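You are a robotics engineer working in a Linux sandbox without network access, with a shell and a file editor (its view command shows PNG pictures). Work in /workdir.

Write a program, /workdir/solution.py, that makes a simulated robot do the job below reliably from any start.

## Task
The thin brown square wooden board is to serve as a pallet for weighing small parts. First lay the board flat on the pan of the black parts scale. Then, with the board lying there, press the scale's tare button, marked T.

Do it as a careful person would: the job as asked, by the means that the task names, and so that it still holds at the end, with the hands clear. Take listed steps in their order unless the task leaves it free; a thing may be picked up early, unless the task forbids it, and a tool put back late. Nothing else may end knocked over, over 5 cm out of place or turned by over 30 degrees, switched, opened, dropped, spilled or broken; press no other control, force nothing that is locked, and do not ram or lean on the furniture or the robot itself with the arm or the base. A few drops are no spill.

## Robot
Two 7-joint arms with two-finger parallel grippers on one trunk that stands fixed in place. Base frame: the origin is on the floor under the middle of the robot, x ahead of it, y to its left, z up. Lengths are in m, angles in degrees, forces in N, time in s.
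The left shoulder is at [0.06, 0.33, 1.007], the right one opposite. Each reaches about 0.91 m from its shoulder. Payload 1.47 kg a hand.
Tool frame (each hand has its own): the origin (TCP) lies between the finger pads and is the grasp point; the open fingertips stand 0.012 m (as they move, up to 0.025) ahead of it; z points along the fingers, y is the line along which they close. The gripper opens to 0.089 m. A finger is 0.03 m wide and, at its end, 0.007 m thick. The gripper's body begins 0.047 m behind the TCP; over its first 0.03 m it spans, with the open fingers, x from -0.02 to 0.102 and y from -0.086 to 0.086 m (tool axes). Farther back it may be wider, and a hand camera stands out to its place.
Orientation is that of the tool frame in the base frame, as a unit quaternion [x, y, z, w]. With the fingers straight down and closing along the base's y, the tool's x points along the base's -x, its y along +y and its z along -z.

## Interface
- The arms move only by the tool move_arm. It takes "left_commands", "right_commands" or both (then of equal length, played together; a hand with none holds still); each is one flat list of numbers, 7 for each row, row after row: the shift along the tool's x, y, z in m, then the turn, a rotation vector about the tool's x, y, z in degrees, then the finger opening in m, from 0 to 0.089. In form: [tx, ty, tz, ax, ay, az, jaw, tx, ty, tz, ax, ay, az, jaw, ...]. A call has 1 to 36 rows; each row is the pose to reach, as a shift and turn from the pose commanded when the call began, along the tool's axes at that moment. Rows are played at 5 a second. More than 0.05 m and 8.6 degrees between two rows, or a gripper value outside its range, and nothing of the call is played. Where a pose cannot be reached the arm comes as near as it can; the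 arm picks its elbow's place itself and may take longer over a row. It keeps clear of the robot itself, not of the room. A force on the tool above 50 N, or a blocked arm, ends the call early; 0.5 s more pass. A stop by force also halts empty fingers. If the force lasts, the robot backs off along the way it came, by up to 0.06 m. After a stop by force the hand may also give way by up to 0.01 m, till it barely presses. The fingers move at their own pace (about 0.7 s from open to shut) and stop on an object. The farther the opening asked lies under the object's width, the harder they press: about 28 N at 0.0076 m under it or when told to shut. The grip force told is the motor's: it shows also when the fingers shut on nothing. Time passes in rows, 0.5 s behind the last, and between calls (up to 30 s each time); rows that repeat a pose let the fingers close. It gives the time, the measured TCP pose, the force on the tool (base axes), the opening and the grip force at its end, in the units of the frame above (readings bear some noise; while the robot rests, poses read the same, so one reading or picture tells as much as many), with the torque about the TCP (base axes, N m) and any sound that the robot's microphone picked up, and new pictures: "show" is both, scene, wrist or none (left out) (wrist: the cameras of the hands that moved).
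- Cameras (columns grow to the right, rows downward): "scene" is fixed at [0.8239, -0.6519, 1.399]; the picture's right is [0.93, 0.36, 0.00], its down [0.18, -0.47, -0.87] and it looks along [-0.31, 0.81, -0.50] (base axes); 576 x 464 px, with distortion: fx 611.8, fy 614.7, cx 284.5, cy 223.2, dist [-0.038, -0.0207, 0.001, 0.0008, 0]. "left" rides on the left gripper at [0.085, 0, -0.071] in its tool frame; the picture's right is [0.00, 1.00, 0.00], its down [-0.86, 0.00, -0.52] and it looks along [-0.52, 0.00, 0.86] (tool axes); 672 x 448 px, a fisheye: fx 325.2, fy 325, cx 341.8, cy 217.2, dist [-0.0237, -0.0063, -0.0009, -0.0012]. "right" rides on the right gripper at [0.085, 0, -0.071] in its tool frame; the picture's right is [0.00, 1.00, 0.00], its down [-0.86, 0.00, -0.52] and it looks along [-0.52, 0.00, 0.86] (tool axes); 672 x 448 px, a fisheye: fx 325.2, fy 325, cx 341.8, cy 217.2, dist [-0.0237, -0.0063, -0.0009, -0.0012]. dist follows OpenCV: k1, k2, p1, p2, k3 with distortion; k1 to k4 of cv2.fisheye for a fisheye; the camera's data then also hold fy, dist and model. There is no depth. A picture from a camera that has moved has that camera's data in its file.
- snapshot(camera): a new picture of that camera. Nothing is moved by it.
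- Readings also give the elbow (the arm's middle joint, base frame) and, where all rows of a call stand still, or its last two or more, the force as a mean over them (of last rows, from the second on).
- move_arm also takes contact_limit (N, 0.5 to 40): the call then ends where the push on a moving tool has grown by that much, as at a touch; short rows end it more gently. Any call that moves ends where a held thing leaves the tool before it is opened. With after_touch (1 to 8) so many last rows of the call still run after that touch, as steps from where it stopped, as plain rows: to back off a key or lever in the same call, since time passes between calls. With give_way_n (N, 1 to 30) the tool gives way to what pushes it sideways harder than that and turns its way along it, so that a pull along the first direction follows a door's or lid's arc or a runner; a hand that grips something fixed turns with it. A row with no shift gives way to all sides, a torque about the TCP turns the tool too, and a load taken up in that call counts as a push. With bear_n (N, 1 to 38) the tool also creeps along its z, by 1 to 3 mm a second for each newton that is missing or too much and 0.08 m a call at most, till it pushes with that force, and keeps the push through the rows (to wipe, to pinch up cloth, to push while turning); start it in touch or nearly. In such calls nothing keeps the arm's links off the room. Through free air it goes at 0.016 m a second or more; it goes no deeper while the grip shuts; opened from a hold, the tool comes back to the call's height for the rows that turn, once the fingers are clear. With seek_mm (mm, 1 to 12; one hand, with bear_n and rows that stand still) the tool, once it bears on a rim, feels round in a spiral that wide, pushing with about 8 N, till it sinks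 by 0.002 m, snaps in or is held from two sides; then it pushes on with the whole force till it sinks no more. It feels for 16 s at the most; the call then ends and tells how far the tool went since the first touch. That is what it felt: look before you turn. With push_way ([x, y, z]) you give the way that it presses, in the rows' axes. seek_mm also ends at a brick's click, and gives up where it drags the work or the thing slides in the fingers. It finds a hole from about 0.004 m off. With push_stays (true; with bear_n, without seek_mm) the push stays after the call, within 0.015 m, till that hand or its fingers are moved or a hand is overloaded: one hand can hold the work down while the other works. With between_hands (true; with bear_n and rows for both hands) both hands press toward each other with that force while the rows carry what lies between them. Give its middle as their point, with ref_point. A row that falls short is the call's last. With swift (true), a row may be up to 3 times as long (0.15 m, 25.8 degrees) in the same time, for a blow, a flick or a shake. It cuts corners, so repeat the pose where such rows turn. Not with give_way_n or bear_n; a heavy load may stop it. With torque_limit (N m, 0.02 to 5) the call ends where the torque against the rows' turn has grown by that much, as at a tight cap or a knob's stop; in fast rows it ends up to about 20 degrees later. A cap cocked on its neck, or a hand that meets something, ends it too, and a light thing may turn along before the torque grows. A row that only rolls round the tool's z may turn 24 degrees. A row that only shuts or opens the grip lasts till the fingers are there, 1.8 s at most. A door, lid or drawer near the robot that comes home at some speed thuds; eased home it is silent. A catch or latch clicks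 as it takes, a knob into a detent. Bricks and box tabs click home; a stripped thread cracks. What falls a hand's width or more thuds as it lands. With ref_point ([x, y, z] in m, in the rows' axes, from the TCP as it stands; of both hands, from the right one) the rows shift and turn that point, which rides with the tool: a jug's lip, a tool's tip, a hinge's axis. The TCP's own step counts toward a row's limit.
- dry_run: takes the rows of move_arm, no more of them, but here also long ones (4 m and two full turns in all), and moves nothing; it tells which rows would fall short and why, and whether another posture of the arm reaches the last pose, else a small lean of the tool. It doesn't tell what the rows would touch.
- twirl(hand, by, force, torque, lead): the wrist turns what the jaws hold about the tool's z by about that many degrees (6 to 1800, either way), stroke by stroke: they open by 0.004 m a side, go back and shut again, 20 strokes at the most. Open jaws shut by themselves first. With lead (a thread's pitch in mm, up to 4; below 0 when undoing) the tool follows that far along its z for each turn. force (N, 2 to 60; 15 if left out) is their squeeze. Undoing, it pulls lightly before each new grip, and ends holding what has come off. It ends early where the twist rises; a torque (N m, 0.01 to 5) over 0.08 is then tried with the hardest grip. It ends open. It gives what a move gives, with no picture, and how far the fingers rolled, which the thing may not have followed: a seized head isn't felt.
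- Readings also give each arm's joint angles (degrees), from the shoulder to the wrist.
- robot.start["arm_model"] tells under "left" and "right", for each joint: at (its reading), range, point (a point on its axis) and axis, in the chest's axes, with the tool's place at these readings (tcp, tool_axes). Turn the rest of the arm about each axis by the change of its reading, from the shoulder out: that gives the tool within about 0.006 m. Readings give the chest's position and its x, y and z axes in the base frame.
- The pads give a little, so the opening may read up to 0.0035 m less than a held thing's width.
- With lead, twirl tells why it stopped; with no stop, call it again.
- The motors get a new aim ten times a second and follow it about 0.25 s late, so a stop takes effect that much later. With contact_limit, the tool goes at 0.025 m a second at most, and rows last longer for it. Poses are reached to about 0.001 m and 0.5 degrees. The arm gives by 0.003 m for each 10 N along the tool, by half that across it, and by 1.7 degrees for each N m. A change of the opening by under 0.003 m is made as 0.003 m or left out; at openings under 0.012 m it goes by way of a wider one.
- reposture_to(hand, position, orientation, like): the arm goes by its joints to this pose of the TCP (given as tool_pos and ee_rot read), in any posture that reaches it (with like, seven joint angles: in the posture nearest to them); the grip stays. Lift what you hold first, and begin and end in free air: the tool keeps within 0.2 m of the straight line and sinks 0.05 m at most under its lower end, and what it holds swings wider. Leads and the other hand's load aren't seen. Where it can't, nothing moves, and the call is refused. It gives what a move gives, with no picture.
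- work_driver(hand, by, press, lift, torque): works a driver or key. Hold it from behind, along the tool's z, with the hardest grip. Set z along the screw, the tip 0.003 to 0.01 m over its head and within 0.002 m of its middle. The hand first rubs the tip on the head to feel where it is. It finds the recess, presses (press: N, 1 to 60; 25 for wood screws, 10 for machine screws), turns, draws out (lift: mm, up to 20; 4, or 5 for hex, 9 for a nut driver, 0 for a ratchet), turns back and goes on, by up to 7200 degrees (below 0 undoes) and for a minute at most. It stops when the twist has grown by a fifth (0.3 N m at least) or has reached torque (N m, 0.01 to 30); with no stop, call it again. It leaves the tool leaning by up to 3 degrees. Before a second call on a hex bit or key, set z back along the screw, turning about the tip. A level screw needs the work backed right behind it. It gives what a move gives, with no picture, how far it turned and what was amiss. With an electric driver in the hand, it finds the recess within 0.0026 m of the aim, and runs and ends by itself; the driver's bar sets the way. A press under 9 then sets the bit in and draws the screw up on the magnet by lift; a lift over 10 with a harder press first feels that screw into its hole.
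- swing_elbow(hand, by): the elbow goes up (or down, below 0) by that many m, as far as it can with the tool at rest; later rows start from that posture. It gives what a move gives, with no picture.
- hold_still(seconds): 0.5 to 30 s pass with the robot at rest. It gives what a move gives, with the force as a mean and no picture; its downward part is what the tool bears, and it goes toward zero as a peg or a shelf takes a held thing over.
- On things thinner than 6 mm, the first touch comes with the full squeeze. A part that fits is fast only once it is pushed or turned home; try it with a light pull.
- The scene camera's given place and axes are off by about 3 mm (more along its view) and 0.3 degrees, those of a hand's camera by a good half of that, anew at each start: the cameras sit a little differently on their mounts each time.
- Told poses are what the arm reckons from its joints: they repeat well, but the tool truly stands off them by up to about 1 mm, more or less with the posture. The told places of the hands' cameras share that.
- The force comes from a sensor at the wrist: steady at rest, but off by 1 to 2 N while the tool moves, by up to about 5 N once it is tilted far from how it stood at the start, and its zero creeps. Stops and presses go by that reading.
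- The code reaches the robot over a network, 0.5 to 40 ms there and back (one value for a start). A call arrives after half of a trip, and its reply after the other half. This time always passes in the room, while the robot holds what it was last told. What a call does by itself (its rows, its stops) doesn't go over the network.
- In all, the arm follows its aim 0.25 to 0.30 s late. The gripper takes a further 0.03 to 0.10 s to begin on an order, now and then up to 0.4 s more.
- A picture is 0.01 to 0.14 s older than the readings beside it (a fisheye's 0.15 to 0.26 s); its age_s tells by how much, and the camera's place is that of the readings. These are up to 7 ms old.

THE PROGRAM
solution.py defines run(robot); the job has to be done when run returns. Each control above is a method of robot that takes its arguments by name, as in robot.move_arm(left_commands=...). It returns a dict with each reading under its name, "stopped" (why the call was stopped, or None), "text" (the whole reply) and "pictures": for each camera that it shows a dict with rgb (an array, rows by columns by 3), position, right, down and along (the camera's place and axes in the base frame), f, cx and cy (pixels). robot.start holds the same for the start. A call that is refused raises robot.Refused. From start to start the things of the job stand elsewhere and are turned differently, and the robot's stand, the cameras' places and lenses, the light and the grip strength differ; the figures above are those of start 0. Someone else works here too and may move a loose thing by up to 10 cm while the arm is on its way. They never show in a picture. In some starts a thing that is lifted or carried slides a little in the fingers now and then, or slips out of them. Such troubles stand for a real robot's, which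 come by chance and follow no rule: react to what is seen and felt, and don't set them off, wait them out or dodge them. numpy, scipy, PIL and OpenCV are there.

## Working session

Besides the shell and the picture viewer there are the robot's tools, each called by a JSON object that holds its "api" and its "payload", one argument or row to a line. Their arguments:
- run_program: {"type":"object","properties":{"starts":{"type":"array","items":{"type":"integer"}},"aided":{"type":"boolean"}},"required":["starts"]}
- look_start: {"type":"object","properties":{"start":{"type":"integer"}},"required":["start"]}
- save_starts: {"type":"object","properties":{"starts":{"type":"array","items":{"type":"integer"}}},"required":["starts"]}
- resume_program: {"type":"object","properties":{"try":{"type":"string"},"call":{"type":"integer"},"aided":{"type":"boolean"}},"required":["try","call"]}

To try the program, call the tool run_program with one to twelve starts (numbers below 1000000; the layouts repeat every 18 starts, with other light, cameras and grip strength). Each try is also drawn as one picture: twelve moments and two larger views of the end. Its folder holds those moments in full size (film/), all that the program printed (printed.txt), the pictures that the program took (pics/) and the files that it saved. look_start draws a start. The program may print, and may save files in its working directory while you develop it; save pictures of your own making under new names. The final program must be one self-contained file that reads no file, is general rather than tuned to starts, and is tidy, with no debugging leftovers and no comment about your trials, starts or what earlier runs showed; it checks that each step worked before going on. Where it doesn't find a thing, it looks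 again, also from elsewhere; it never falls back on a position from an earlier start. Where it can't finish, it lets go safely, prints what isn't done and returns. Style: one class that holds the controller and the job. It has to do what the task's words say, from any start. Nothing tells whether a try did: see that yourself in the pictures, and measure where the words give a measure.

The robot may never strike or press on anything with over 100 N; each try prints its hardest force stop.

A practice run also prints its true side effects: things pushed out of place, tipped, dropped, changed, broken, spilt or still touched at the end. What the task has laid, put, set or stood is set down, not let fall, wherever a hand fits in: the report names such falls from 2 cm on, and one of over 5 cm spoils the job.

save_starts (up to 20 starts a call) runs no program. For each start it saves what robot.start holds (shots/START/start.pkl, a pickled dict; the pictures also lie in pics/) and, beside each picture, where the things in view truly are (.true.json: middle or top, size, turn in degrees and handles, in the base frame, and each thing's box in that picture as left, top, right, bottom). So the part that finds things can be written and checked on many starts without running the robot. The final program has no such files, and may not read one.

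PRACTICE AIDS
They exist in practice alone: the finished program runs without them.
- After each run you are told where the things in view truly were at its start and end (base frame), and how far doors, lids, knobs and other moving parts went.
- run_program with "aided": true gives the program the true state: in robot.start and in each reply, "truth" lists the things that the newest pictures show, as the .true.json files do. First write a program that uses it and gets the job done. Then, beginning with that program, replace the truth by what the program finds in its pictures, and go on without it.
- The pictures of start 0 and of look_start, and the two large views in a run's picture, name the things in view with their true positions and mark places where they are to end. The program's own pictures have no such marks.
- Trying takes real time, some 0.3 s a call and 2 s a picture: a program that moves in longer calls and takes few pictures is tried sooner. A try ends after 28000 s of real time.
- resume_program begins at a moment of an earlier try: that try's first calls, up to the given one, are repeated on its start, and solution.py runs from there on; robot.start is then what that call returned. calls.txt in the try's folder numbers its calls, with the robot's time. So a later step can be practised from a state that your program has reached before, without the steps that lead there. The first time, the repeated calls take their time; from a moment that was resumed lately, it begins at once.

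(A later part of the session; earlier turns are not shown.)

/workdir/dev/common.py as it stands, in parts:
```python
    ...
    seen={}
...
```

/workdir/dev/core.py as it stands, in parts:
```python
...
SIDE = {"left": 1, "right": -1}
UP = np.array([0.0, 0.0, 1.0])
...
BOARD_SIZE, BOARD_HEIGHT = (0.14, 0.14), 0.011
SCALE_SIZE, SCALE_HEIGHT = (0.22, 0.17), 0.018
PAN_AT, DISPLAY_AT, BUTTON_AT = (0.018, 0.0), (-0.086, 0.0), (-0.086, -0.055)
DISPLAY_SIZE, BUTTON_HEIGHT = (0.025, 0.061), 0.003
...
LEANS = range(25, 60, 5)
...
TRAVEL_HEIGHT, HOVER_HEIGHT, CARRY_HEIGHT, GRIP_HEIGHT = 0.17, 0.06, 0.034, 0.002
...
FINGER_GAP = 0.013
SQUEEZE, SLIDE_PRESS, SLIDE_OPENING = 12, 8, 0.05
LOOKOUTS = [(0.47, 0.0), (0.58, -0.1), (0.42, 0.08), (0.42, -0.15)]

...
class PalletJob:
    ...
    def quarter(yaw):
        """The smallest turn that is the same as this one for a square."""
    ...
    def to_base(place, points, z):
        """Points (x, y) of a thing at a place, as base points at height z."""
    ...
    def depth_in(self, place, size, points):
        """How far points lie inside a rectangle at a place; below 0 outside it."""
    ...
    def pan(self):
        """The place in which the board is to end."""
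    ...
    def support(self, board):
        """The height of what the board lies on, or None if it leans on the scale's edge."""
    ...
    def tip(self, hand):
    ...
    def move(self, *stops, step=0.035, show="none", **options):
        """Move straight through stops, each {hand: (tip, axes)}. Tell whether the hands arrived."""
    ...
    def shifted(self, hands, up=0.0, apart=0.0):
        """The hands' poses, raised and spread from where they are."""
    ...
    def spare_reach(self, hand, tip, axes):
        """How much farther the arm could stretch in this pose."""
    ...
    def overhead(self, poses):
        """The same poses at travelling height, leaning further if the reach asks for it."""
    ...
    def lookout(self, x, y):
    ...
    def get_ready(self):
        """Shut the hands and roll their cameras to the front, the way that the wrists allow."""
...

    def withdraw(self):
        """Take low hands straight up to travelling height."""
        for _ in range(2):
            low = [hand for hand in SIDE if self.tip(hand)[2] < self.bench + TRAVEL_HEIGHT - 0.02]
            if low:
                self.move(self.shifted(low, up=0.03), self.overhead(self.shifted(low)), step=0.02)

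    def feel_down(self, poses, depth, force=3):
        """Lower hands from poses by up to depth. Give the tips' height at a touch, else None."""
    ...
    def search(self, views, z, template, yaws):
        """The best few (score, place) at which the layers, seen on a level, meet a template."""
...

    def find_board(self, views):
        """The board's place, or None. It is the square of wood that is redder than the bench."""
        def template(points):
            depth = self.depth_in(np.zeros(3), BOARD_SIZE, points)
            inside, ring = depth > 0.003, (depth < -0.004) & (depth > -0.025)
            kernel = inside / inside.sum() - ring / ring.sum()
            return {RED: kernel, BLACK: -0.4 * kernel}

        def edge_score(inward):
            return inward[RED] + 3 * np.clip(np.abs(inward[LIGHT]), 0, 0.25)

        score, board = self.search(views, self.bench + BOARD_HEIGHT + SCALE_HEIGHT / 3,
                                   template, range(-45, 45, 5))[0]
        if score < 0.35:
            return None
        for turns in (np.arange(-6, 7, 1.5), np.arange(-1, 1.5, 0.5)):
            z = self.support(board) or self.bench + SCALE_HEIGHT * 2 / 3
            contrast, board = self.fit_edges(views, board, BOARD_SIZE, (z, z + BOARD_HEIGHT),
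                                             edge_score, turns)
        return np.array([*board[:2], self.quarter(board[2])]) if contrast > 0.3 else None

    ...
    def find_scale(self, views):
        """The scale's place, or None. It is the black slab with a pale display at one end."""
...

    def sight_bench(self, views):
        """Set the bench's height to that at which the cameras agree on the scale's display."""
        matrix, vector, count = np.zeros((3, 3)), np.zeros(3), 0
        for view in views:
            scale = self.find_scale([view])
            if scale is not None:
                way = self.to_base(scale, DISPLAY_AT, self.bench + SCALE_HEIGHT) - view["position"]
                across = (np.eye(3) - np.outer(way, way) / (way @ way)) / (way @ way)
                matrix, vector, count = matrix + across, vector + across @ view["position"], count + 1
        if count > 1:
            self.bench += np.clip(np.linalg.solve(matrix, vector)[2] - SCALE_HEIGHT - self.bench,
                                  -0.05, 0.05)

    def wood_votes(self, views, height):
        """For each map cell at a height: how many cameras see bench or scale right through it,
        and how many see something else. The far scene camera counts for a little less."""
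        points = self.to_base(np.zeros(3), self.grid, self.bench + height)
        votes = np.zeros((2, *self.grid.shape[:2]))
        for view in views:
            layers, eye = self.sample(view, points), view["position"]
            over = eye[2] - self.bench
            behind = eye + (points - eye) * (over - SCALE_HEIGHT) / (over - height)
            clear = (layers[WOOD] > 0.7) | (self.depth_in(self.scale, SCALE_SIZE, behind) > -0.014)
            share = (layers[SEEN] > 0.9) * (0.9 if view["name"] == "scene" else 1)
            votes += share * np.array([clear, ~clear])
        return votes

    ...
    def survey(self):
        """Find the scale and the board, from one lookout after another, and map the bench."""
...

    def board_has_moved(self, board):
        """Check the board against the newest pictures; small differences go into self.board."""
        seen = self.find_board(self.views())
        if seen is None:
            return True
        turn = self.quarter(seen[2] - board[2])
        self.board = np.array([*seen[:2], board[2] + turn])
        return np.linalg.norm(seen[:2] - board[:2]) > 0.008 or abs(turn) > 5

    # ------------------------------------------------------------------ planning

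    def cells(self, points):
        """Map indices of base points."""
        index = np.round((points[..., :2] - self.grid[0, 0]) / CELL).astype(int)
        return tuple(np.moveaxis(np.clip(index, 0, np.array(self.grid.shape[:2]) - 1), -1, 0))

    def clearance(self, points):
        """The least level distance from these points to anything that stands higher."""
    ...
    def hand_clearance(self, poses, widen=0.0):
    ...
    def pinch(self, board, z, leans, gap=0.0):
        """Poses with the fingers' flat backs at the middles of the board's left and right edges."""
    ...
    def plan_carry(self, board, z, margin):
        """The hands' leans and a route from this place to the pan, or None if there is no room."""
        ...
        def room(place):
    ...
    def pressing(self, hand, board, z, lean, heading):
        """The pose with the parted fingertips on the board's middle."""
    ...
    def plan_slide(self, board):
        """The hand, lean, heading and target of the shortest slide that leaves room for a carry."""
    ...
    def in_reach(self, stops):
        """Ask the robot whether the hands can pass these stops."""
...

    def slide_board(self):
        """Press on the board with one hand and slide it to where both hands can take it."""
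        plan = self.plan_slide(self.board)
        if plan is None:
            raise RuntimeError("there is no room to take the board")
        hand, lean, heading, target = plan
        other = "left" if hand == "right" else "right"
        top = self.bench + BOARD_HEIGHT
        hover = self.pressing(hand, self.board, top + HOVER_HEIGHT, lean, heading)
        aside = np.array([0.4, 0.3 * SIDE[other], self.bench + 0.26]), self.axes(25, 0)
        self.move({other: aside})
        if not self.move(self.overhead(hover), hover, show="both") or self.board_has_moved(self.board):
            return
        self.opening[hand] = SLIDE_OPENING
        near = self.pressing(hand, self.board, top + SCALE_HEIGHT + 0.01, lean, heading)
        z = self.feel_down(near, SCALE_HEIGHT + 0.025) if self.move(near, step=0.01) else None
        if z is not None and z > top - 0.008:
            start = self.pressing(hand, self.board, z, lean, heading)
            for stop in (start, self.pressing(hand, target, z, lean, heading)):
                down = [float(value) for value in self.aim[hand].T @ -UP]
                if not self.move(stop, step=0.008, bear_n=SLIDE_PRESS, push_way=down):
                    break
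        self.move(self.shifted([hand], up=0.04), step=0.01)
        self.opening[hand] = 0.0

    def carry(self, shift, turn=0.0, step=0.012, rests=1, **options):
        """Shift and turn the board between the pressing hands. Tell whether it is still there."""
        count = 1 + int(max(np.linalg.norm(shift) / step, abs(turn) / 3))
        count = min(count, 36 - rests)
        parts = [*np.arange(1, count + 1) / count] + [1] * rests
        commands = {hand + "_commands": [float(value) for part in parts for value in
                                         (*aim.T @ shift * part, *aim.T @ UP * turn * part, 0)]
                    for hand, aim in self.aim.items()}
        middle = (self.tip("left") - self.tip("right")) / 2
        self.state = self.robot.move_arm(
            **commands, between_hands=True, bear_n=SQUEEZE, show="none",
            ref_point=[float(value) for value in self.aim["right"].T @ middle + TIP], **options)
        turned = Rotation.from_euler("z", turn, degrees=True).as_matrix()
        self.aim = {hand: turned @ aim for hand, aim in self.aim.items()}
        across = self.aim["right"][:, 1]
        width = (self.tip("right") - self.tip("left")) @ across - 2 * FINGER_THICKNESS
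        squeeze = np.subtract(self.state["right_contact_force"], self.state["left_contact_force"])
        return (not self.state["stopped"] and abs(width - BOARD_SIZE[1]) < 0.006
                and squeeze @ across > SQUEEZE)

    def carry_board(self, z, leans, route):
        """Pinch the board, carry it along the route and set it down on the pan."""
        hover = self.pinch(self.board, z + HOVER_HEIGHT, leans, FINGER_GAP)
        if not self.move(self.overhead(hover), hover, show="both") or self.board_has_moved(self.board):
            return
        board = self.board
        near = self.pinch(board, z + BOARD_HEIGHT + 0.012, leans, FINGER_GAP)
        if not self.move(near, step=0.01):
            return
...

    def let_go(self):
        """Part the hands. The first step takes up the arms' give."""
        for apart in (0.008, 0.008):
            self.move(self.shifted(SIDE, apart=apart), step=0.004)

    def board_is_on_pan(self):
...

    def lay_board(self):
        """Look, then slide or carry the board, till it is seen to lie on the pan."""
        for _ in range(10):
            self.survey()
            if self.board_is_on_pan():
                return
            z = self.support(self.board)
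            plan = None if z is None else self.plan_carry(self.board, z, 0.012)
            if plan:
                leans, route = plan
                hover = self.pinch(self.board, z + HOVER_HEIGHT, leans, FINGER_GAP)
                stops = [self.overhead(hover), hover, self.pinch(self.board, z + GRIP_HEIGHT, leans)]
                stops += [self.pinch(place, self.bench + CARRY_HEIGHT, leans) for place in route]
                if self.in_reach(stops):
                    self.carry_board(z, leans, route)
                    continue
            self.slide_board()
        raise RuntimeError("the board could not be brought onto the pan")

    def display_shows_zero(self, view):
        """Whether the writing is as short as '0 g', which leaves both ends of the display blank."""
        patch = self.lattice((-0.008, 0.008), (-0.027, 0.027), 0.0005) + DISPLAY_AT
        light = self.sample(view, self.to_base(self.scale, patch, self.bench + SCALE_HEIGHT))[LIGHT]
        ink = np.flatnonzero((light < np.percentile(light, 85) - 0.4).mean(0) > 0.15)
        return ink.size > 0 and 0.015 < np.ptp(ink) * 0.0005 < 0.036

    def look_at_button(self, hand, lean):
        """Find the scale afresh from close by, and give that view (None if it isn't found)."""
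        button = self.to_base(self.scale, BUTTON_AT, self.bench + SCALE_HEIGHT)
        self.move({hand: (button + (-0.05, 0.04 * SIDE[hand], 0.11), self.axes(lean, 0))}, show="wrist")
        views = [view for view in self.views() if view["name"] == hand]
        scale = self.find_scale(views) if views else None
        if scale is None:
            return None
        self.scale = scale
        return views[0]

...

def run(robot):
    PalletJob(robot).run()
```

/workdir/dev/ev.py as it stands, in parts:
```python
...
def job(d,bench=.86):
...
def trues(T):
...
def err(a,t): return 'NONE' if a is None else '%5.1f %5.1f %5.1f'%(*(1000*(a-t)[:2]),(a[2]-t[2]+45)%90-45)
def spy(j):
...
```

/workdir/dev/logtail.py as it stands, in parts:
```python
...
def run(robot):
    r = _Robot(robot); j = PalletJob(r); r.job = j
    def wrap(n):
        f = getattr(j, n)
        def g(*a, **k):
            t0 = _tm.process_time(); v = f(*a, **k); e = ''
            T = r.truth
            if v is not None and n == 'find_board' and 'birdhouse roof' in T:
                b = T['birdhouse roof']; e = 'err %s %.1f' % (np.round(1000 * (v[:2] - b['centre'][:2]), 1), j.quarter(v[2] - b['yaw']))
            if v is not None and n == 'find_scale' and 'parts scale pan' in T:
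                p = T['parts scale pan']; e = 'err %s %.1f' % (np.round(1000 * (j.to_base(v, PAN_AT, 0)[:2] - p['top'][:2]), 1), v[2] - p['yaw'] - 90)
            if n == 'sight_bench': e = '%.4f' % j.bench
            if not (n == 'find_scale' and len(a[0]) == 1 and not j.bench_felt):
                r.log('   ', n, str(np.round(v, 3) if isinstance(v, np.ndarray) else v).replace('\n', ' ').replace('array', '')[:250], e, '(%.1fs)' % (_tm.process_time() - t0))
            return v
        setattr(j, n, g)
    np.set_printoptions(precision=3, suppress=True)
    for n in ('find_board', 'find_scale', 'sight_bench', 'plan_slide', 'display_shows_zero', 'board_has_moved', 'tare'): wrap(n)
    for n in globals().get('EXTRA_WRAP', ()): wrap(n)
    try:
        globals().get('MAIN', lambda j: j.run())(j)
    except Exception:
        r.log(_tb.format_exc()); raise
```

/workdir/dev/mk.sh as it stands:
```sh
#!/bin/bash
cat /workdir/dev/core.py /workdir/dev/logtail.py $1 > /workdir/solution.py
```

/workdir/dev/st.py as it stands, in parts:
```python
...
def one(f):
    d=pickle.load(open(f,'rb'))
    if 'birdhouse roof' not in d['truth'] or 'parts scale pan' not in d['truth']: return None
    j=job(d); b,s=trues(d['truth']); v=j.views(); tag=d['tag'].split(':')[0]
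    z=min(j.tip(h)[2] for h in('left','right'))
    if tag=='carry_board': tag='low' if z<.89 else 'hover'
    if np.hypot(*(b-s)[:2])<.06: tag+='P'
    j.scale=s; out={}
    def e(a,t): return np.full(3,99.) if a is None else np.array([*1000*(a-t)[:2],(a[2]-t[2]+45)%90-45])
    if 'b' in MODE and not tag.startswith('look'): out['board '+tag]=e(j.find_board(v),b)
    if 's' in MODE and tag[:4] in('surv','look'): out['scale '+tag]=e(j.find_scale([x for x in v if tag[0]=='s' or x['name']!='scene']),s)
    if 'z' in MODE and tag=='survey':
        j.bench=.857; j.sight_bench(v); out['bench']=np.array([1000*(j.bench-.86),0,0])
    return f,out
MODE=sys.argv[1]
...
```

```bash
cd /workdir/dev; cp core.py core_v1.py; python3 - <<'E'
s=open('core.py').read()
def rep(a,b,n=1):
    global s
    assert s.count(a)>=1,a
    s=s.replace(a,b)
def cut(a,b,new):
    global s
    i=s.index(a); k=s.index(b,i); s=s[:i]+new+s[k:]
rep('''    def withdraw(self):''','''    def make_way(self, hand):
        """Take the other hand aside so that this one can work alone."""
        other = "left" if hand == "right" else "right"
        self.move({other: (np.array([0.4, 0.3 * SIDE[other], self.bench + 0.26]), self.axes(25, 0))})

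    def withdraw(self):''')
rep('''    def find_board(self, views):
        """The board's place, or None. It is the square of wood that is redder than the bench."""''',
'''    def find_board(self, views, held_at=None):
        """The board's place, or None. It is the square of wood that is redder than the bench."""''')
rep('''        score, board = self.search(views, self.bench + BOARD_HEIGHT + SCALE_HEIGHT / 3,
                                   template, range(-45, 45, 5))[0]''','''        z = held_at or self.bench + SCALE_HEIGHT / 3
        score, board = self.search(views, z + BOARD_HEIGHT, template, range(-45, 45, 5))[0]''')
rep("z = self.support(board) or self.bench + SCALE_HEIGHT * 2 / 3","z = held_at or self.support(board) or self.bench + SCALE_HEIGHT * 2 / 3")
cut('    def sight_bench(','    def wood_votes(','''    def sight_bench(self, views):
        """Set the bench's height to that at which the hands' cameras agree on the scale."""
        found = [(view["position"], self.find_scale([view])) for view in views if view["name"] in SIDE]
        if len(found) == 2 and all(scale is not None for _, scale in found):
            z = self.bench + SCALE_HEIGHT
            slopes = [(eye[:2] - scale[:2]) / (eye[2] - z) for eye, scale in found]
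            parallax, apart = slopes[1] - slopes[0], (found[0][1] - found[1][1])[:2]
            self.bench += np.clip(apart @ parallax / (parallax @ parallax), -0.05, 0.05)

''')
cut('    def board_has_moved(','    # ------------------------------------------------------------------ planning','''    def board_still_at(self, board, limit):
        """The board's place in the newest pictures, or None if it isn't near this place."""
        seen = self.find_board(self.views())
        if seen is None:
            return None
        turn = self.quarter(seen[2] - board[2])
        if np.linalg.norm(seen[:2] - board[:2]) > limit or abs(turn) > 8:
            return None
        return np.array([*seen[:2], board[2] + turn])

''')
cut('    def slide_board(','    def carry(self','''    def feel_bench(self):
        """Touch the bare bench to learn its exact height."""
        for _ in range(3):
            free = np.min([self.room[0], self.footing, -self.depth_in(self.board, BOARD_SIZE, self.grid)], 0)
            merit = np.minimum(free, 0.08) - 0.2 * np.linalg.norm(self.grid - LOOKOUTS[0], axis=2)
            spot = self.grid[np.unravel_index(merit.argmax(), merit.shape)]
            hand = "left" if spot[1] > 0 else "right"
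            near = {hand: (np.array([*spot, self.bench + 0.03]), self.axes(LEANS[0], 0))}
            self.make_way(hand)
            touch = self.feel_down(near, 0.06) if self.move(self.overhead(near), near) else None
            self.bench_felt = touch is not None
            self.bench = touch or self.bench
            self.survey()
            if self.bench_felt and self.depth_in(self.board, BOARD_SIZE, spot) < -0.01:
                return
        raise RuntimeError("the top of the bench could not be felt")

    def slide_board(self):
        """Press on the board with one hand and slide it to where both hands can take it."""
        plan = self.plan_slide(self.board)
        if plan is None:
            raise RuntimeError("there is no room to take the board")
        hand, lean, heading, target = plan
        top = self.bench + BOARD_HEIGHT
        hover = self.pressing(hand, self.board, top + HOVER_HEIGHT, lean, heading)
        self.make_way(hand)
        if not self.move(self.overhead(hover), hover, show="both"):
            return
        board = self.board_still_at(self.board, 0.015)
        if board is None:
            return
        self.opening[hand] = SLIDE_OPENING
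        near = self.pressing(hand, board, top + SCALE_HEIGHT + 0.01, lean, heading)
        z = self.feel_down(near, SCALE_HEIGHT + 0.02) if self.move(near, step=0.01) else None
        if z is not None and z > top - 0.005:
            for place in (board, target):
                down = [float(value) for value in self.aim[hand].T @ -UP]
                if not self.move(self.pressing(hand, place, z, lean, heading), step=0.008,
                                 bear_n=SLIDE_PRESS, push_way=down):
                    break
        self.move(self.shifted([hand], up=0.04), step=0.01)
        self.opening[hand] = 0.0

''')
rep("def carry(self, shift, turn=0.0, step=0.012, rests=1, **options):","def carry(self, shift, turn=0.0, step=0.012, rests=1, show=\"none\", **options):")
rep('between_hands=True, bear_n=SQUEEZE, show="none",','between_hands=True, bear_n=SQUEEZE, show=show,')
cut('    def carry_board(','    def let_go(','''    def close_in(self, z, leans):
        """Bring the fingers down beside the board. Give its place, or None if that went amiss."""
        hover = self.pinch(self.board, z + HOVER_HEIGHT, leans, FINGER_GAP)
        if not self.move(self.overhead(hover), hover, show="both"):
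            return None
        board = self.board_still_at(self.board, 0.01)
        if board is None:
            return None
        near = self.pinch(board, z + 2 * BOARD_HEIGHT, leans, FINGER_GAP)
        if not self.move(near, step=0.01):
            return None
        touch = self.feel_down(near, 2 * BOARD_HEIGHT - GRIP_HEIGHT)
        if touch is not None and touch > z + 2 * GRIP_HEIGHT:
            return None
        self.move(self.pinch(board, z + GRIP_HEIGHT, leans, FINGER_GAP), show="both")
        if self.board_still_at(board, 0.011) is None:
            return None
        self.move(self.pinch(board, z + GRIP_HEIGHT, leans, 0.004), step=0.004)
        return board

    def carry_board(self, z, leans, route):
        """Pinch the board, carry it along the route and set it down on the pan."""
        def way_to(place, level):
            goal = self.pinch(place, level + GRIP_HEIGHT, leans)
            return np.mean([goal[hand][0] - self.tip(hand) for hand in SIDE], 0)

        board = self.close_in(z, leans)
        if board is None:
            return
        high, top = self.bench + CARRY_HEIGHT, self.bench + SCALE_HEIGHT
        held = self.carry(np.zeros(3), rests=7) and self.carry((high - z) * UP, step=0.006, rests=3, show="both")
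        for start, end in zip([board, *route[1:]], route[1:]):
            held = held and self.carry(way_to(end, high), end[2] - start[2], rests=3, show="both")
        if held and self.carry(way_to(route[-1], top + 0.004), step=0.003, rests=3, show="both"):
            self.carry(-0.009 * UP, step=0.001, contact_limit=3)
        self.let_go()

''')
cut('    def lay_board(','    def display_shows_zero(','''    def move_board(self):
        """Carry the board to the pan or, if there is no room or reach for that, slide it clear."""
        z = self.support(self.board)
        plan = None if z is None else self.plan_carry(self.board, z, 0.012)
        if plan:
            leans, route = plan
            hover = self.pinch(self.board, z + HOVER_HEIGHT, leans, FINGER_GAP)
            stops = [self.overhead(hover), hover, self.pinch(self.board, z + GRIP_HEIGHT, leans)]
            stops += [self.pinch(place, self.bench + CARRY_HEIGHT, leans) for place in route]
            if self.in_reach(stops):
                self.carry_board(z, leans, route)
                return
        self.slide_board()

    def lay_board(self):
        """Look and move the board till it is seen to lie on the pan."""
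        for _ in range(10):
            if self.support(self.board) == self.bench + SCALE_HEIGHT:
                if self.inspect_scale() is not None and self.board_is_on_pan():
                    return
                self.move(self.lookout(*LOOKOUTS[0]))
            self.move_board()
            self.survey()
        raise RuntimeError("the board could not be brought onto the pan")

''')
cut('    def look_at_button(','def run(robot)','''    def plan_press(self):
        """The hand and its axes that have the most room for pressing the tare button."""
        button = self.to_base(self.scale, BUTTON_AT, self.bench + SCALE_HEIGHT)
        options = []
        for hand in ("right", "left"):
            for lean in LEANS[1:]:
                pose = button, self.axes(lean, 0)
                if self.spare_reach(hand, *pose) > 0.03:
                    options.append((min(self.hand_clearance({hand: pose}), 0.04), hand, pose[1]))
                    break
        if not options:
            raise RuntimeError("the tare button is out of reach")
        return max(options, key=lambda option: option[0])[1:]

    def inspect_scale(self):
        """Find the scale and the board on it from close by. Give that view, or None."""
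        hand, axes = self.plan_press()
        self.make_way(hand)
        for back, aside in ((0.04, 0.0), (0.08, 0.05), (0.02, -0.05)):
            eye = self.to_base(self.scale, BUTTON_AT, self.bench + 0.145) - (back, aside, 0)
            self.move({hand: (eye, axes)}, show="wrist")
            views = self.views()
            scale, board = self.find_scale(views), self.find_board(views)
            if scale is not None and board is not None:
                self.scale, self.board = scale, board
                return views[0]
        return None

    def press_tare(self, force):
        """Press the tare button. Tell whether it clicked."""
        hand, axes = self.plan_press()
        button = self.to_base(self.scale, BUTTON_AT, self.bench + SCALE_HEIGHT + BUTTON_HEIGHT)
        near = {hand: (button + 0.008 * UP, axes)}
        if not self.move({hand: (button + 0.04 * UP, axes)}, near, step=0.015):
            return False
        self.feel_down(near, 0.02, force)
        clicked = "click" in self.state["text"]
        self.move(self.shifted([hand], up=0.04), step=0.01)
        return clicked

    def run(self):
        laid = False
        try:
            self.get_ready()
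            self.survey()
            self.feel_bench()
            for force in PRESS_FORCES:
                self.lay_board()
                laid = True
                clicked = self.press_tare(force)
                view = self.inspect_scale()
                laid = view is not None and self.board_is_on_pan()
                if laid and clicked and self.display_shows_zero(view):
                    self.move(self.lookout(*LOOKOUTS[0]))
                    print("Done: the board lies on the pan and the scale is tared.")
                    return
                self.survey()
            raise RuntimeError("the scale was not seen to take the tare")
        except (RuntimeError, self.robot.Refused) as trouble:
            left = "taring the scale" if laid else "laying the board on the pan and taring the scale"
            print(f"Not done: {left} ({trouble}).")
            self.withdraw()


''')
rep("LOOKOUTS = [","PRESS_FORCES = (6, 10, 18, 28, 40)\nLOOKOUTS = [")
open('core.py','w').write(s)
s=open('logtail.py').read()
rep("'board_has_moved', 'tare'","'press_tare'")
open('logtail.py','w').write(s)
s=open('st.py').read()
rep("if tag=='carry_board':","if tag=='inspect_scale': tag='look'\n    if tag=='carry': return None\n    if tag in('carry_board','close_in'):")
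rep("if 'b' in MODE and not tag.startswith('look'):","if 'b' in MODE:")
rep("j.find_board(v),b)","j.find_board([x for x in v if tag[:4]!='look' or x['name']!='scene']),b)")
open('st.py','w').write(s)
E
python3 st.py z; ./mk.sh
```

```text
bench                n=15 mean [-0.6  0.   0. ] rms [3.6 0.  0. ] worst ('010_start22/v02', [6.9, 0.0, 0.0]) ('010_start24/v02', [5.8, 0.0, 0.0])
```

{"api": "run_program", "payload": {
  "starts": [26,27,28,29,30,31],
  "aided": true
}}

```text
start 26: the program ran to its end; ended at 101 s after 40 calls; force stops 0; side effects: none; picture: runs/011_start26/film.png
truly, at the start (base frame, m): birdhouse roof middle [0.638, -0.203, 0.865], turned 4.0 degrees; parts scale pan top [0.748, 0.08, 0.878], turned -90.0 degrees; parts scale tare button middle [0.644, 0.025, 0.879], slid to -0.0 (shut 0.0, open 0.002); wax pad middle [0.49, -0.7, 0.874]; enamel can middle [0.55, 0.24, 0.921], turned -90.0 degrees; bag of screws middle [0.55, -0.9, 0.867], turned -80.0 degrees; chain bath tin middle [0.72, -0.61, 0.89], turned -90.0 degrees; wax tin middle [0.49, -0.26, 0.873], turned -90.0 degrees
truly, at the end (base frame, m): birdhouse roof middle [0.749, 0.082, 0.883], turned 0.0 degrees; parts scale pan top [0.748, 0.08, 0.878], turned -90.0 degrees; parts scale tare button middle [0.644, 0.025, 0.879], slid to -0.0 (shut 0.0, open 0.002); enamel can middle [0.55, 0.24, 0.921], turned -90.0 degrees; wax tin middle [0.49, -0.26, 0.873], turned -90.0 degrees; parts scale middle [0.73, 0.08, 0.869], turned -90.0 degrees; paint mixer timer middle [0.604, 0.46, 0.91], turned to 0.0 degrees (shut 0.0, open 270.0); paint mixer door middle [0.621, 0.526, 1.121], turned to 0.0 degrees (shut 0.0, open 105.0); shop rag middle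 [0.67, -0.399, 0.861], its own corners [[0.538, -0.365, 0.861], [0.54, -0.367, 0.863], [0.775, -0.32, 0.863], [0.774, -0.318, 0.861]], 52% lying open
truly, parts that move: parts scale tare button slides from 0 (shut) to 2 (open) mm: -0 at the start, -0 to 1.1 on the way, -0 at the end; paint mixer door turns from 0 (shut) to 105 (open) degrees: 0 at the start, 0 to 0 on the way, 0 at the end; paint mixer timer turns from 0 (shut) to 270 (open) degrees: 0 at the start, 0 to 0 on the way, 0 at the end; 26 mm bearing drawer slides from 0 (shut) to 115 (open) mm: 0 at the start, 0 to 0 on the way, 0 at the end; 22 mm bearing drawer slides from 0 (shut) to 115 (open) mm: 0 at the start, 0 to 0 on the way, 0 at the end; 28 mm bearing drawer slides from 0 (shut) to 115 (open) mm: 0 at the start, 0 to 0 on the way, 0 at the end; M12 washer drawer slides from 0 (shut) to 115 (open) mm: 0 at the start, 0 to 0 on the way, 0 at the end; M10 washer drawer slides from 0 (shut) to 115 (open) mm: 0 at the start, 0 to 0 on the way, 0 at the end
Done: the board lies on the pan and the scale is tared.

start 27: the program ran to its end; ended at 78 s after 31 calls; force stops 0; side effects: none; picture: runs/011_start27/film.png
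truly, at the start (base frame, m): birdhouse roof middle [0.465, 0.021, 0.865], turned -56.0 degrees; parts scale pan top [0.748, 0.08, 0.878], turned -90.0 degrees; parts scale tare button middle [0.644, 0.025, 0.879], slid to -0.0 (shut 0.0, open 0.002); enamel can middle [0.55, 0.24, 0.921], turned -90.0 degrees; wax tin middle [0.49, -0.26, 0.873], turned -90.0 degrees; paint mixer timer middle [0.604, 0.46, 0.91], turned to 0.0 degrees (shut 0.0, open 270.0); paint mixer door middle [0.621, 0.526, 1.121], turned to 0.0 degrees (shut 0.0, open 105.0); parts scale middle [0.73, 0.08, 0.869], turned -90.0 degrees
truly, at the end (base frame, m): birdhouse roof middle [0.75, 0.078, 0.883], turned -90.0 degrees; parts scale pan top [0.748, 0.08, 0.878], turned -90.0 degrees; parts scale tare button middle [0.644, 0.025, 0.879], slid to -0.0 (shut 0.0, open 0.002); enamel can middle [0.55, 0.24, 0.921], turned -90.0 degrees; wax tin middle [0.49, -0.26, 0.873], turned -90.0 degrees; parts scale middle [0.73, 0.08, 0.869], turned -90.0 degrees; paint mixer timer middle [0.604, 0.46, 0.91], turned to 0.0 degrees (shut 0.0, open 270.0); paint mixer door middle [0.621, 0.526, 1.121], turned to 0.0 degrees (shut 0.0, open 105.0); shop rag middle [0.67, -0.399, 0.861], its own corners [[0.538, -0.365, 0.861], [0.54, -0.367, 0.863], [0.775, -0.32, 0.863], [0.774, -0.318, 0.861]], 52% lying open
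truly, parts that move: parts scale tare button slides from 0 (shut) to 2 (open) mm: -0 at the start, -0 to 1.4 on the way, -0 at the end; paint mixer timer turns from 0 (shut) to 270 (open) degrees: 0 at the start, 0 to 0 on the way, 0 at the end; paint mixer door turns from 0 (shut) to 105 (open) degrees: 0 at the start, 0 to 0 on the way, 0 at the end; 22 mm bearing drawer slides from 0 (shut) to 115 (open) mm: 0 at the start, 0 to 0 on the way, 0 at the end; M10 washer drawer slides from 0 (shut) to 115 (open) mm: 0 at the start, 0 to 0 on the way, 0 at the end; 19 mm bearing drawer slides from 0 (shut) to 115 (open) mm: 0 at the start, 0 to 0 on the way, 0 at the end; 26 mm bearing drawer slides from 0 (shut) to 115 (open) mm: 0 at the start, 0 to 0 on the way, 0 at the end; M8 washer drawer slides from 0 (shut) to 115 (open) mm: 0 at the start, 0 to 0 on the way, 0 at the end
Done: the board lies on the pan and the scale is tared.

start 28: the program ran to its end; ended at 205 s after 92 calls; force stops 0; side effects: none; picture: runs/011_start28/film.png
truly, at the start (base frame, m): birdhouse roof middle [0.567, -0.08, 0.865], turned -58.0 degrees; parts scale pan top [0.848, 0.03, 0.878], turned -90.0 degrees; parts scale tare button middle [0.744, -0.025, 0.879], slid to -0.0 (shut 0.0, open 0.002); enamel can middle [0.65, 0.19, 0.921], turned -90.0 degrees; wax tin middle [0.59, -0.31, 0.873], turned -90.0 degrees
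truly, at the end (base frame, m): birdhouse roof middle [0.849, 0.031, 0.883], turned -91.0 degrees; parts scale pan top [0.848, 0.03, 0.878], turned -90.0 degrees; parts scale tare button middle [0.744, -0.025, 0.879], slid to -0.0 (shut 0.0, open 0.002); enamel can middle [0.65, 0.19, 0.921], turned -90.0 degrees; wax tin middle [0.59, -0.31, 0.873], turned -90.0 degrees; paint mixer timer middle [0.704, 0.41, 0.91], turned to 0.0 degrees (shut 0.0, open 270.0); paint mixer door middle [0.721, 0.476, 1.121], turned to 0.0 degrees (shut 0.0, open 105.0)
truly, parts that move: parts scale tare button slides from 0 (shut) to 2 (open) mm: -0 at the start, -0 to 0.4 on the way, -0 at the end; paint mixer door turns from 0 (shut) to 105 (open) degrees: 0 at the start, 0 to 0 on the way, 0 at the end; paint mixer timer turns from 0 (shut) to 270 (open) degrees: 0 at the start, 0 to 0 on the way, 0 at the end; seeds drawer slides from 0 (shut) to 408 (open) mm: -0 at the start, -0 to -0 on the way, -0 at the end; shims drawer slides from 0 (shut) to 408 (open) mm: 0 at the start, 0 to 0 on the way, 0 at the end; knobs drawer slides from 0 (shut) to 408 (open) mm: 0 at the start, 0 to 0 on the way, 0 at the end; 19 mm bearing drawer slides from 0 (shut) to 115 (open) mm: 0 at the start, 0 to 0 on the way, 0 at the end; 16 mm bearing drawer slides from 0 (shut) to 115 (open) mm: 0 at the start, 0 to 0 on the way, 0 at the end
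Done: the board lies on the pan and the scale is tared.

start 29: the program ran to its end; ended at 98 s after 40 calls; force stops 0; side effects: none; picture: runs/011_start29/film.png
truly, at the start (base frame, m): birdhouse roof middle [0.563, 0.039, 0.865], turned -98.0 degrees; parts scale pan top [0.798, 0.08, 0.878], turned -90.0 degrees; parts scale tare button middle [0.694, 0.025, 0.879], slid to -0.0 (shut 0.0, open 0.002); enamel can middle [0.6, 0.24, 0.921], turned -90.0 degrees; wax tin middle [0.54, -0.26, 0.873], turned -90.0 degrees
truly, at the end (base frame, m): birdhouse roof middle [0.8, 0.082, 0.883], turned -90.0 degrees; parts scale pan top [0.798, 0.08, 0.878], turned -90.0 degrees; parts scale tare button middle [0.694, 0.025, 0.879], slid to -0.0 (shut 0.0, open 0.002); enamel can middle [0.6, 0.24, 0.921], turned -90.0 degrees; wax tin middle [0.54, -0.26, 0.873], turned -90.0 degrees; parts scale middle [0.78, 0.08, 0.869], turned -90.0 degrees; paint mixer timer middle [0.654, 0.46, 0.91], turned to 0.0 degrees (shut 0.0, open 270.0); paint mixer door middle [0.671, 0.526, 1.121], turned to 0.0 degrees (shut 0.0, open 105.0)
truly, parts that move: parts scale tare button slides from 0 (shut) to 2 (open) mm: -0 at the start, -0 to 1.4 on the way, -0 at the end; paint mixer door turns from 0 (shut) to 105 (open) degrees: 0 at the start, 0 to 0 on the way, 0 at the end; paint mixer timer turns from 0 (shut) to 270 (open) degrees: 0 at the start, 0 to 0 on the way, 0 at the end; 16 mm bearing drawer slides from 0 (shut) to 115 (open) mm: 0 at the start, 0 to 0 on the way, 0 at the end; 19 mm bearing drawer slides from 0 (shut) to 115 (open) mm: 0 at the start, 0 to 0 on the way, 0 at the end; M6 washer drawer slides from 0 (shut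) to 115 (open) mm: 0 at the start, 0 to 0 on the way, 0 at the end; M8 washer drawer slides from 0 (shut) to 115 (open) mm: 0 at the start, 0 to 0 on the way, 0 at the end; 22 mm bearing drawer slides from 0 (shut) to 115 (open) mm: 0 at the start, 0 to 0 on the way, 0 at the end
Done: the board lies on the pan and the scale is tared.

start 30: the program ran to its end; ended at 100 s after 40 calls; force stops 0; side effects: none; picture: runs/011_start30/film.png
truly, at the start (base frame, m): birdhouse roof middle [0.513, 0.008, 0.865], turned 113.0 degrees; parts scale pan top [0.798, 0.03, 0.878], turned -90.0 degrees; parts scale tare button middle [0.694, -0.025, 0.879], slid to -0.0 (shut 0.0, open 0.002); enamel can middle [0.6, 0.19, 0.921], turned -90.0 degrees; wax tin middle [0.54, -0.31, 0.873], turned -90.0 degrees; paint mixer timer middle [0.654, 0.41, 0.91], turned to 0.0 degrees (shut 0.0, open 270.0)
truly, at the end (base frame, m): birdhouse roof middle [0.801, 0.031, 0.883], turned 90.0 degrees; parts scale pan top [0.798, 0.03, 0.878], turned -90.0 degrees; parts scale tare button middle [0.694, -0.025, 0.879], slid to -0.0 (shut 0.0, open 0.002); enamel can middle [0.6, 0.19, 0.921], turned -90.0 degrees; wax tin middle [0.54, -0.31, 0.873], turned -90.0 degrees; paint mixer door middle [0.671, 0.476, 1.121], turned to 0.0 degrees (shut 0.0, open 105.0); paint mixer timer middle [0.654, 0.41, 0.91], turned to 0.0 degrees (shut 0.0, open 270.0); parts scale middle [0.78, 0.03, 0.869], turned -90.0 degrees
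truly, parts that move: parts scale tare button slides from 0 (shut) to 2 (open) mm: -0 at the start, -0 to 1.3 on the way, -0 at the end; paint mixer timer turns from 0 (shut) to 270 (open) degrees: 0 at the start, 0 to 0 on the way, 0 at the end; paint mixer door turns from 0 (shut) to 105 (open) degrees: 0 at the start, 0 to 0 on the way, 0 at the end; 16 mm bearing drawer slides from 0 (shut) to 115 (open) mm: 0 at the start, 0 to 0 on the way, 0 at the end; 22 mm bearing drawer slides from 0 (shut) to 115 (open) mm: 0 at the start, 0 to 0 on the way, 0 at the end; 19 mm bearing drawer slides from 0 (shut) to 115 (open) mm: 0 at the start, 0 to 0 on the way, 0 at the end; 26 mm bearing drawer slides from 0 (shut) to 115 (open) mm: 0 at the start, 0 to 0 on the way, 0 at the end; M6 washer drawer slides from 0 (shut) to 115 (open) mm: 0 at the start, 0 to 0 on the way, 0 at the end
Done: the board lies on the pan and the scale is tared.

start 31: the program ran to its end; ended at 100 s after 40 calls; force stops 0; side effects: none; picture: runs/011_start31/film.png
truly, at the start (base frame, m): birdhouse roof middle [0.524, 0.067, 0.865], turned 164.0 degrees; parts scale pan top [0.798, 0.08, 0.878], turned -90.0 degrees; parts scale tare button middle [0.694, 0.025, 0.879], slid to -0.0 (shut 0.0, open 0.002); enamel can middle [0.6, 0.24, 0.921], turned -90.0 degrees; wax tin middle [0.54, -0.26, 0.873], turned -90.0 degrees; paint mixer timer middle [0.654, 0.46, 0.91], turned to 0.0 degrees (shut 0.0, open 270.0); paint mixer door middle [0.671, 0.526, 1.121], turned to 0.0 degrees (shut 0.0, open 105.0); parts scale middle [0.78, 0.08, 0.869], turned -90.0 degrees
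truly, at the end (base frame, m): birdhouse roof middle [0.799, 0.082, 0.883], turned -180.0 degrees; parts scale pan top [0.798, 0.08, 0.878], turned -90.0 degrees; parts scale tare button middle [0.694, 0.025, 0.879], slid to -0.0 (shut 0.0, open 0.002); enamel can middle [0.6, 0.24, 0.921], turned -90.0 degrees; wax tin middle [0.54, -0.26, 0.873], turned -90.0 degrees; parts scale middle [0.78, 0.08, 0.869], turned -90.0 degrees; paint mixer timer middle [0.654, 0.46, 0.91], turned to 0.0 degrees (shut 0.0, open 270.0); paint mixer door middle [0.671, 0.526, 1.121], turned to 0.0 degrees (shut 0.0, open 105.0)
truly, parts that move: parts scale tare button slides from 0 (shut) to 2 (open) mm: -0 at the start, -0 to 1.4 on the way, -0 at the end; paint mixer timer turns from 0 (shut) to 270 (open) degrees: 0 at the start, 0 to 0 on the way, 0 at the end; paint mixer door turns from 0 (shut) to 105 (open) degrees: 0 at the start, 0 to 0 on the way, 0 at the end; 16 mm bearing drawer slides from 0 (shut) to 115 (open) mm: 0 at the start, 0 to 0 on the way, 0 at the end; 19 mm bearing drawer slides from 0 (shut) to 115 (open) mm: 0 at the start, 0 to 0 on the way, 0 at the end; M8 washer drawer slides from 0 (shut) to 115 (open) mm: 0 at the start, 0 to 0 on the way, 0 at the end; M6 washer drawer slides from 0 (shut) to 115 (open) mm: 0 at the start, 0 to 0 on the way, 0 at the end; 22 mm bearing drawer slides from 0 (shut) to 115 (open) mm: 0 at the start, 0 to 0 on the way, 0 at the end
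Done: the board lies on the pan and the scale is tared.
```

```bash
cd /workdir/runs; grep -h TRUTH 0{09,10,11}*/log.txt | grep -v "birdhouse" | head; cut -c1-160 011_start28/log.txt | grep -v "sight\|let_go\|withdraw\|make_way" | sed -n 6,60p
```

```text
5 feel_down:218<feel_bench:565 t17 l[570  90 860] F[-1  0  1] stopped in row 9 (left hand): the force on the tool changed by as much as was asked; the commanded
7 survey:425<feel_bench:568 t22 l[ 470  140 1100] r[ 470 -140 1100] F[0 0 0] F[-2  1  0] 
    find_scale [ 0.83   0.029 -0.5  ] err [-0.  -1.2] -0.5 (0.8s)
    find_board [ 0.568 -0.082 31.5  ] err [ 1.4 -1.9] -0.5 (0.3s)
8 dry every row is in reach
9 close_in:622<carry_board:645 t27 l[520  -7 921] r[ 614 -159  921] F[0 0 0] F[-1  0  0] 
    find_board [ 0.567 -0.082 33.   ] err [ 0.5 -1.6] 1.0 (0.3s)
10 close_in:628<carry_board:645 t29 l[517  -8 883] r[ 615 -156  883] F[ 0 -1  0] F[-1  0  0] 
11 feel_down:218<close_in:630 t31 l[517  -8 863] r[ 615 -157  863] F[ 0 -1  0] F[-1  0  0] 
12 close_in:633<carry_board:645 t32 l[518  -9 863] r[ 615 -157  863] F[0 0 0] F[-1  0  0] 
    find_board [ 0.566 -0.082 32.5  ] err [-0.6 -1.9] 0.5 (0.3s)
13 close_in:636<carry_board:645 t34 l[522 -16 863] r[ 610 -149  862] F[0 0 0] F[-1  0  0] 
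14 carry:608<carry_board:649 t36 l[528 -26 863] r[ 611 -160  864] F[0 0 0] F[-1  0  0] stopped in row 5 (left hand): the arm was blocked (hand on the other arm)
   TRUTH birdhouse roof [ 0.567 -0.08   0.865] -> [ 0.573 -0.09   0.865] -58.0 -58.0
18 survey:425<lay_board:688 t43 l[ 470  139 1102] r[ 470 -139 1101] F[0 0 0] F[-3  1 -1] 
    find_scale [ 0.83  0.03 -0.5 ] err [-0.  -0.2] -0.5 (0.9s)
    find_board [ 0.575 -0.092 32.   ] err [ 1.7 -2.2] 0.0 (0.3s)
19 dry every row is in reach
20 close_in:622<carry_board:645 t48 l[525 -17 920] r[ 621 -168  920] F[0 0 0] F[-1  0  0] 
    find_board [ 0.573 -0.092 34.   ] err [ 0.  -2.5] 2.0 (0.3s)
21 close_in:628<carry_board:645 t50 l[521 -20 883] r[ 622 -167  884] F[0 0 0] F[-1  0  0] 
22 feel_down:218<close_in:630 t52 l[521 -20 863] r[ 622 -166  862] F[ 0 -1  0] F[-1  0  0] 
23 close_in:633<carry_board:645 t54 l[521 -20 863] r[ 622 -168  863] F[0 0 0] F[-1  0  0] 
    find_board [ 0.572 -0.092 32.5  ] err [-1.4 -1.7] 0.5 (0.4s)
24 close_in:636<carry_board:645 t56 l[527 -27 862] r[ 616 -159  862] F[0 0 0] F[-1  0  0] 
25 carry:608<carry_board:649 t57 l[533 -38 863] r[ 618 -171  864] F[0 0 0] F[-2  0  0] stopped in row 5 (left hand): the arm was blocked (hand on the other arm)
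   TRUTH birdhouse roof [ 0.573 -0.09   0.865] -> [ 0.579 -0.101  0.865] -58.0 -58.0
29 survey:425<lay_board:688 t64 l[ 471  141 1102] r[ 470 -140 1101] F[0 0 0] F[-2  1  0] 
    find_scale [ 0.83  0.03 -0.5 ] err [-0.  -0.2] -0.5 (0.8s)
    find_board [ 0.58  -0.103 32.5  ] err [ 1.5 -2. ] 0.5 (0.3s)
30 dry left hand would fall short: row 3, 4 (row 3: the arm would meet the other arm; short by 0.007 m and 0.0 degrees; another posture of the arm reaches the l
    plan_slide ('left', 25, np.float64(0.5), ([ 0.58, -0.11, -0.5 ]))  (0.2s)
32 slide_board:582<move_board:678 t72 l[ 578 -103  929] F[0 0 0] 
    find_board [ 0.578 -0.104 32.   ] err [-1.4 -2.8] 0.0 (0.3s)
33 slide_board:589<move_board:678 t73 l[ 577 -104  900] F[0 0 0] 
34 feel_down:218<slide_board:589 t76 l[ 578 -103  870] F[-1  0  1] stopped in row 10 (left hand): the force on the tool changed by as much as was asked; the com
35 slide_board:593<move_board:678 t77 l[ 578 -103  870] F[-1  2  6] 
36 slide_board:593<move_board:678 t79 l[ 579 -112  870] F[ 1 -1  7] 
   TRUTH birdhouse roof [ 0.579 -0.101  0.865] -> [ 0.576 -0.106  0.865] -58.0 -62.0
37 slide_board:596<move_board:678 t80 l[ 579 -111  904] F[0 0 0] 
39 survey:425<lay_board:688 t85 l[ 472  141 1103] r[ 471 -140 1100] F[0 0 0] F[-2  0  0] 
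    find_scale [ 0.83  0.03 -0.5 ] err [-0.  -0.2] -0.5 (0.8s)
    find_board [ 0.577 -0.107 27.5  ] err [ 1.5 -2.1] 0.5 (0.3s)
    plan_slide ('left', 25, np.float64(0.5), ([ 0.58, -0.09, -0.5 ]))  (0.1s)
41 slide_board:582<move_board:678 t93 l[ 574 -107  929] F[0 0 0] 
    find_board [ 0.574 -0.108 27.   ] err [-0.9 -2.7] 0.0 (0.3s)
42 slide_board:589<move_board:678 t94 l[ 574 -107  899] F[0 0 0] 
43 feel_down:218<slide_board:589 t97 l[ 574 -108  870] F[0 0 1] stopped in row 10 (left hand): the force on the tool changed by as much as was asked; the comman
44 slide_board:593<move_board:678 t98 l[ 574 -108  870] F[0 0 6] 
45 slide_board:593<move_board:678 t100 l[581 -89 870] F[0 1 8] 
   TRUTH birdhouse roof [ 0.575 -0.105  0.865] -> [ 0.577 -0.095  0.865] -63.0 -68.0
46 slide_board:596<move_board:678 t101 l[579 -89 904] F[0 0 0] 
48 survey:425<lay_board:688 t106 l[ 472  141 1102] r[ 471 -140 1100] F[ 0 -1  0] F[-2  0 -1] 
    find_scale [0.83  0.031 0.   ] err [0. 1.] 0.0 (0.8s)
    find_board [ 0.578 -0.097 22.   ] err [ 1.9 -2.4] 0.0 (0.3s)
```

```bash
cd /workdir/runs; for f in 0{09,10,11}*/log.txt; do grep -A12 "plan_slide (" $f | grep -A1 "slide_board:5[79]3" | grep -v "^--" | awk '{$1="";$2=$2~/slide/?"":$2; printf "%s |", $0} END{if(NR)print ""}' | sed 's/birdhouse roof//g; s/ 0.865//g' | cut -c1-230; done; grep -h "carry:" 011*/log.txt | grep -v "stopped in row [0-9]* (\(left\|right\) hand): the force" | grep -i "stop\|reach" | cut -c1-200; grep -h "dry" 01*/log.txt | grep -v "every row" | cut -c1-250
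```

```text
  t22 r[ 726 -157 870] F[-1 2 6] |  t25 r[ 741 -114 870] F[ 0 -1 8] |  [ 0.727 -0.155] -> [ 0.742 -0.112] -3.0 0.0 |
  t22 l[510 -90 870] F[0 0 7] |  t25 l[520 -31 870] F[-1 -1 8] |  [ 0.51 -0.088] -> [ 0.52 -0.034] -149.0 -173.0 |
  t21 l[483 76 870] F[-1 1 8] |  t23 l[481 32 870] F[0 3 9] |  [0.483 0.074] -> [0.481 0.031] -92.0 -90.0 |
  t22 l[522 79 869] F[0 1 6] |  t25 l[521 11 870] F[0 3 8] |  [0.519 0.078] -> [0.518 0.011] 115.0 92.0 |
  t36 r[ 639 -206 870] F[-3 -2 8] |  t38 r[ 661 -152 870] F[-1 -3 8] |  [ 0.638 -0.203] -> [ 0.662 -0.151] 4.0 -2.0 |
  t77 l[ 578 -103 870] F[-1 2 6] |  t79 l[ 579 -112 870] F[ 1 -1 7] |  [ 0.579 -0.101] -> [ 0.576 -0.106] -58.0 -62.0 |  t98 l[ 574 -108 870] F[0 0 6] |  t100 l[581 -89 870] F[0 1 8] |  [ 0.575 -0.105] -> [ 0.577 -0.095] -63.0 -68
  t34 l[564 41 869] F[-1 0 6] |  t36 l[561 12 869] F[-1 3 10] |  [0.563 0.039] -> [0.56 0.011] -98.0 -93.0 |
  t35 l[516 8 870] F[-1 0 8] |  t37 l[522 -28 870] F[0 3 8] |  [0.514 0.008] -> [ 0.521 -0.027] 113.0 93.0 |
  t34 l[524 68 869] F[0 1 6] |  t37 l[521 10 869] F[0 2 9] |  [0.524 0.067] -> [0.521 0.011] 164.0 178.0 |
14 carry:608<carry_board:649 t36 l[528 -26 863] r[ 611 -160  864] F[0 0 0] F[-1  0  0] stopped in row 5 (left hand): the arm was blocked (hand on the other arm); the commanded pose is now the measured
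25 carry:608<carry_board:649 t57 l[533 -38 863] r[ 618 -171  864] F[0 0 0] F[-2  0  0] stopped in row 5 (left hand): the arm was blocked (hand on the other arm); the commanded pose is now the measured
55 carry:608<carry_board:649 t120 l[548 -32 860] r[ 609 -185  865] F[0 0 0] F[-2  0  0] stopped in row 5 (left hand): the arm was blocked (hand on the other arm); the commanded pose is now the measure
30 dry left hand would fall short: row 3, 4 (row 3: the arm would meet the other arm; short by 0.007 m and 0.0 degrees; another posture of the arm reaches the last pose)
```

```bash
cd /workdir/dev; cat > held.py <<'E'
from ev import *
rows=[]
for f in [f for p in sys.argv[1:] for f in sorted(glob.glob('../runs/%s*/v*.pkl'%p))]:
    d=pickle.load(open(f,'rb'))
    if not d['tag'].startswith('carry:'): continue
    j=job(d); b,s=trues(d['truth']); v=j.views(); j.scale=s; z=d['truth']['birdhouse roof']['centre'][2]-.0055
    log=spy(j); print(f[12:-4],'d=%.2f'%np.hypot(*(b-j.pan())[:2]),'S',err(j.find_scale(v),s),'B',err(j.find_board(v,z),b),*log[:4])
    if np.hypot(*(b-j.pan())[:2])<.02 and z>.89: rows.append(np.vstack([cv2.resize(d['pictures'][h]['rgb'],None,fx=.5,fy=.5,interpolation=cv2.INTER_AREA) for h in('left','right')]))
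cv2.imwrite('t.png',np.hstack(rows[:3])[...,::-1])
E
python3 held.py 011
```

```text
start26/v24 d=0.25 S  -1.0  -0.0   0.5 B  -1.1  -3.5   1.5 1.00/0.81 0.80 0.41 0.78
start26/v25 d=0.12 S   1.0   0.0   1.0 B  -1.0  -2.0   0.0 0.85/0.69 0.61 0.31 0.55
start26/v26 d=0.00 S NONE B   1.0  -3.1   1.0 0.61/0.51 0.09 0.22 0.09
start26/v27 d=0.00 S NONE B   1.0  -3.0   0.5 0.60/0.54 0.10 0.31 0.10
start27/v15 d=0.29 S   1.0   1.0  -0.5 B  -1.2   2.7   0.0 0.96/0.77 0.59 0.38 0.56
start27/v16 d=0.12 S  13.2   2.0   2.5 B   1.2   0.1  -1.5 0.71/0.65 0.38 0.21 0.41
start27/v17 d=0.00 S NONE B   1.9  -2.0   0.5 0.56/0.52 0.07 0.01 0.12
start27/v18 d=0.00 S NONE B   2.1   0.1  -1.5 0.57/0.54 0.01 0.10 0.09
start28/v76 d=0.29 S   0.9  -3.0  -1.5 B  -0.5   2.0  -2.5 1.09/0.92 0.64 0.36 0.61
start28/v77 d=0.12 S NONE B   0.0  -4.1   2.0 0.86/0.74 0.08 0.10 0.07
start28/v78 d=0.00 S NONE B  -1.9  -4.1   3.5 0.83/0.69 0.11 0.04 0.08
start28/v79 d=0.00 S NONE B   0.0  -2.0   0.0 0.68/0.68 0.11 0.03 0.14
start29/v24 d=0.25 S  -0.0   1.0  -1.0 B  -1.9   2.0   0.0 1.00/0.74 0.87 0.53 0.85
start29/v25 d=0.08 S NONE B  -1.0   2.1   0.0 0.80/0.67 0.22 0.42 0.23
start29/v26 d=0.00 S -425.8 190.7   0.0 B   0.0  -1.0   0.0 0.60/0.58 0.52 0.13 0.54
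start29/v27 d=0.00 S -425.2 229.6   0.5 B   0.0  -1.0   0.0 0.58/0.56 0.52 0.18 0.57
start30/v24 d=0.28 S   1.0  16.0   0.5 B  -0.1  -1.0   0.5 0.94/0.81 0.55 0.22 0.66
start30/v25 d=0.15 S NONE B  -0.0  -1.0  -1.0 0.76/0.71 0.27 0.23 0.27
start30/v26 d=0.00 S  -1.0  14.0  -1.0 B   1.0  -1.0   0.5 0.77/0.68 0.42 0.30 0.43
start30/v27 d=0.00 S  -0.0  15.0  -0.5 B   1.0  -1.0   0.0 0.79/0.68 0.42 0.30 0.44
start31/v24 d=0.28 S  -1.0  -2.0  -1.0 B  -2.0   0.5   0.0 0.91/0.80 0.67 0.27 0.63
start31/v25 d=0.09 S NONE B  -1.0  -0.9   0.5 0.72/0.69 0.09 0.02 0.09
start31/v26 d=0.00 S   4.0  -1.0  -0.5 B   0.0  -0.0   0.5 0.92/0.82 0.71 0.37 0.63
start31/v27 d=0.00 S   4.0  -2.0  -0.5 B   0.0  -1.0   0.5 0.84/0.84 0.21 0.08 0.21
```

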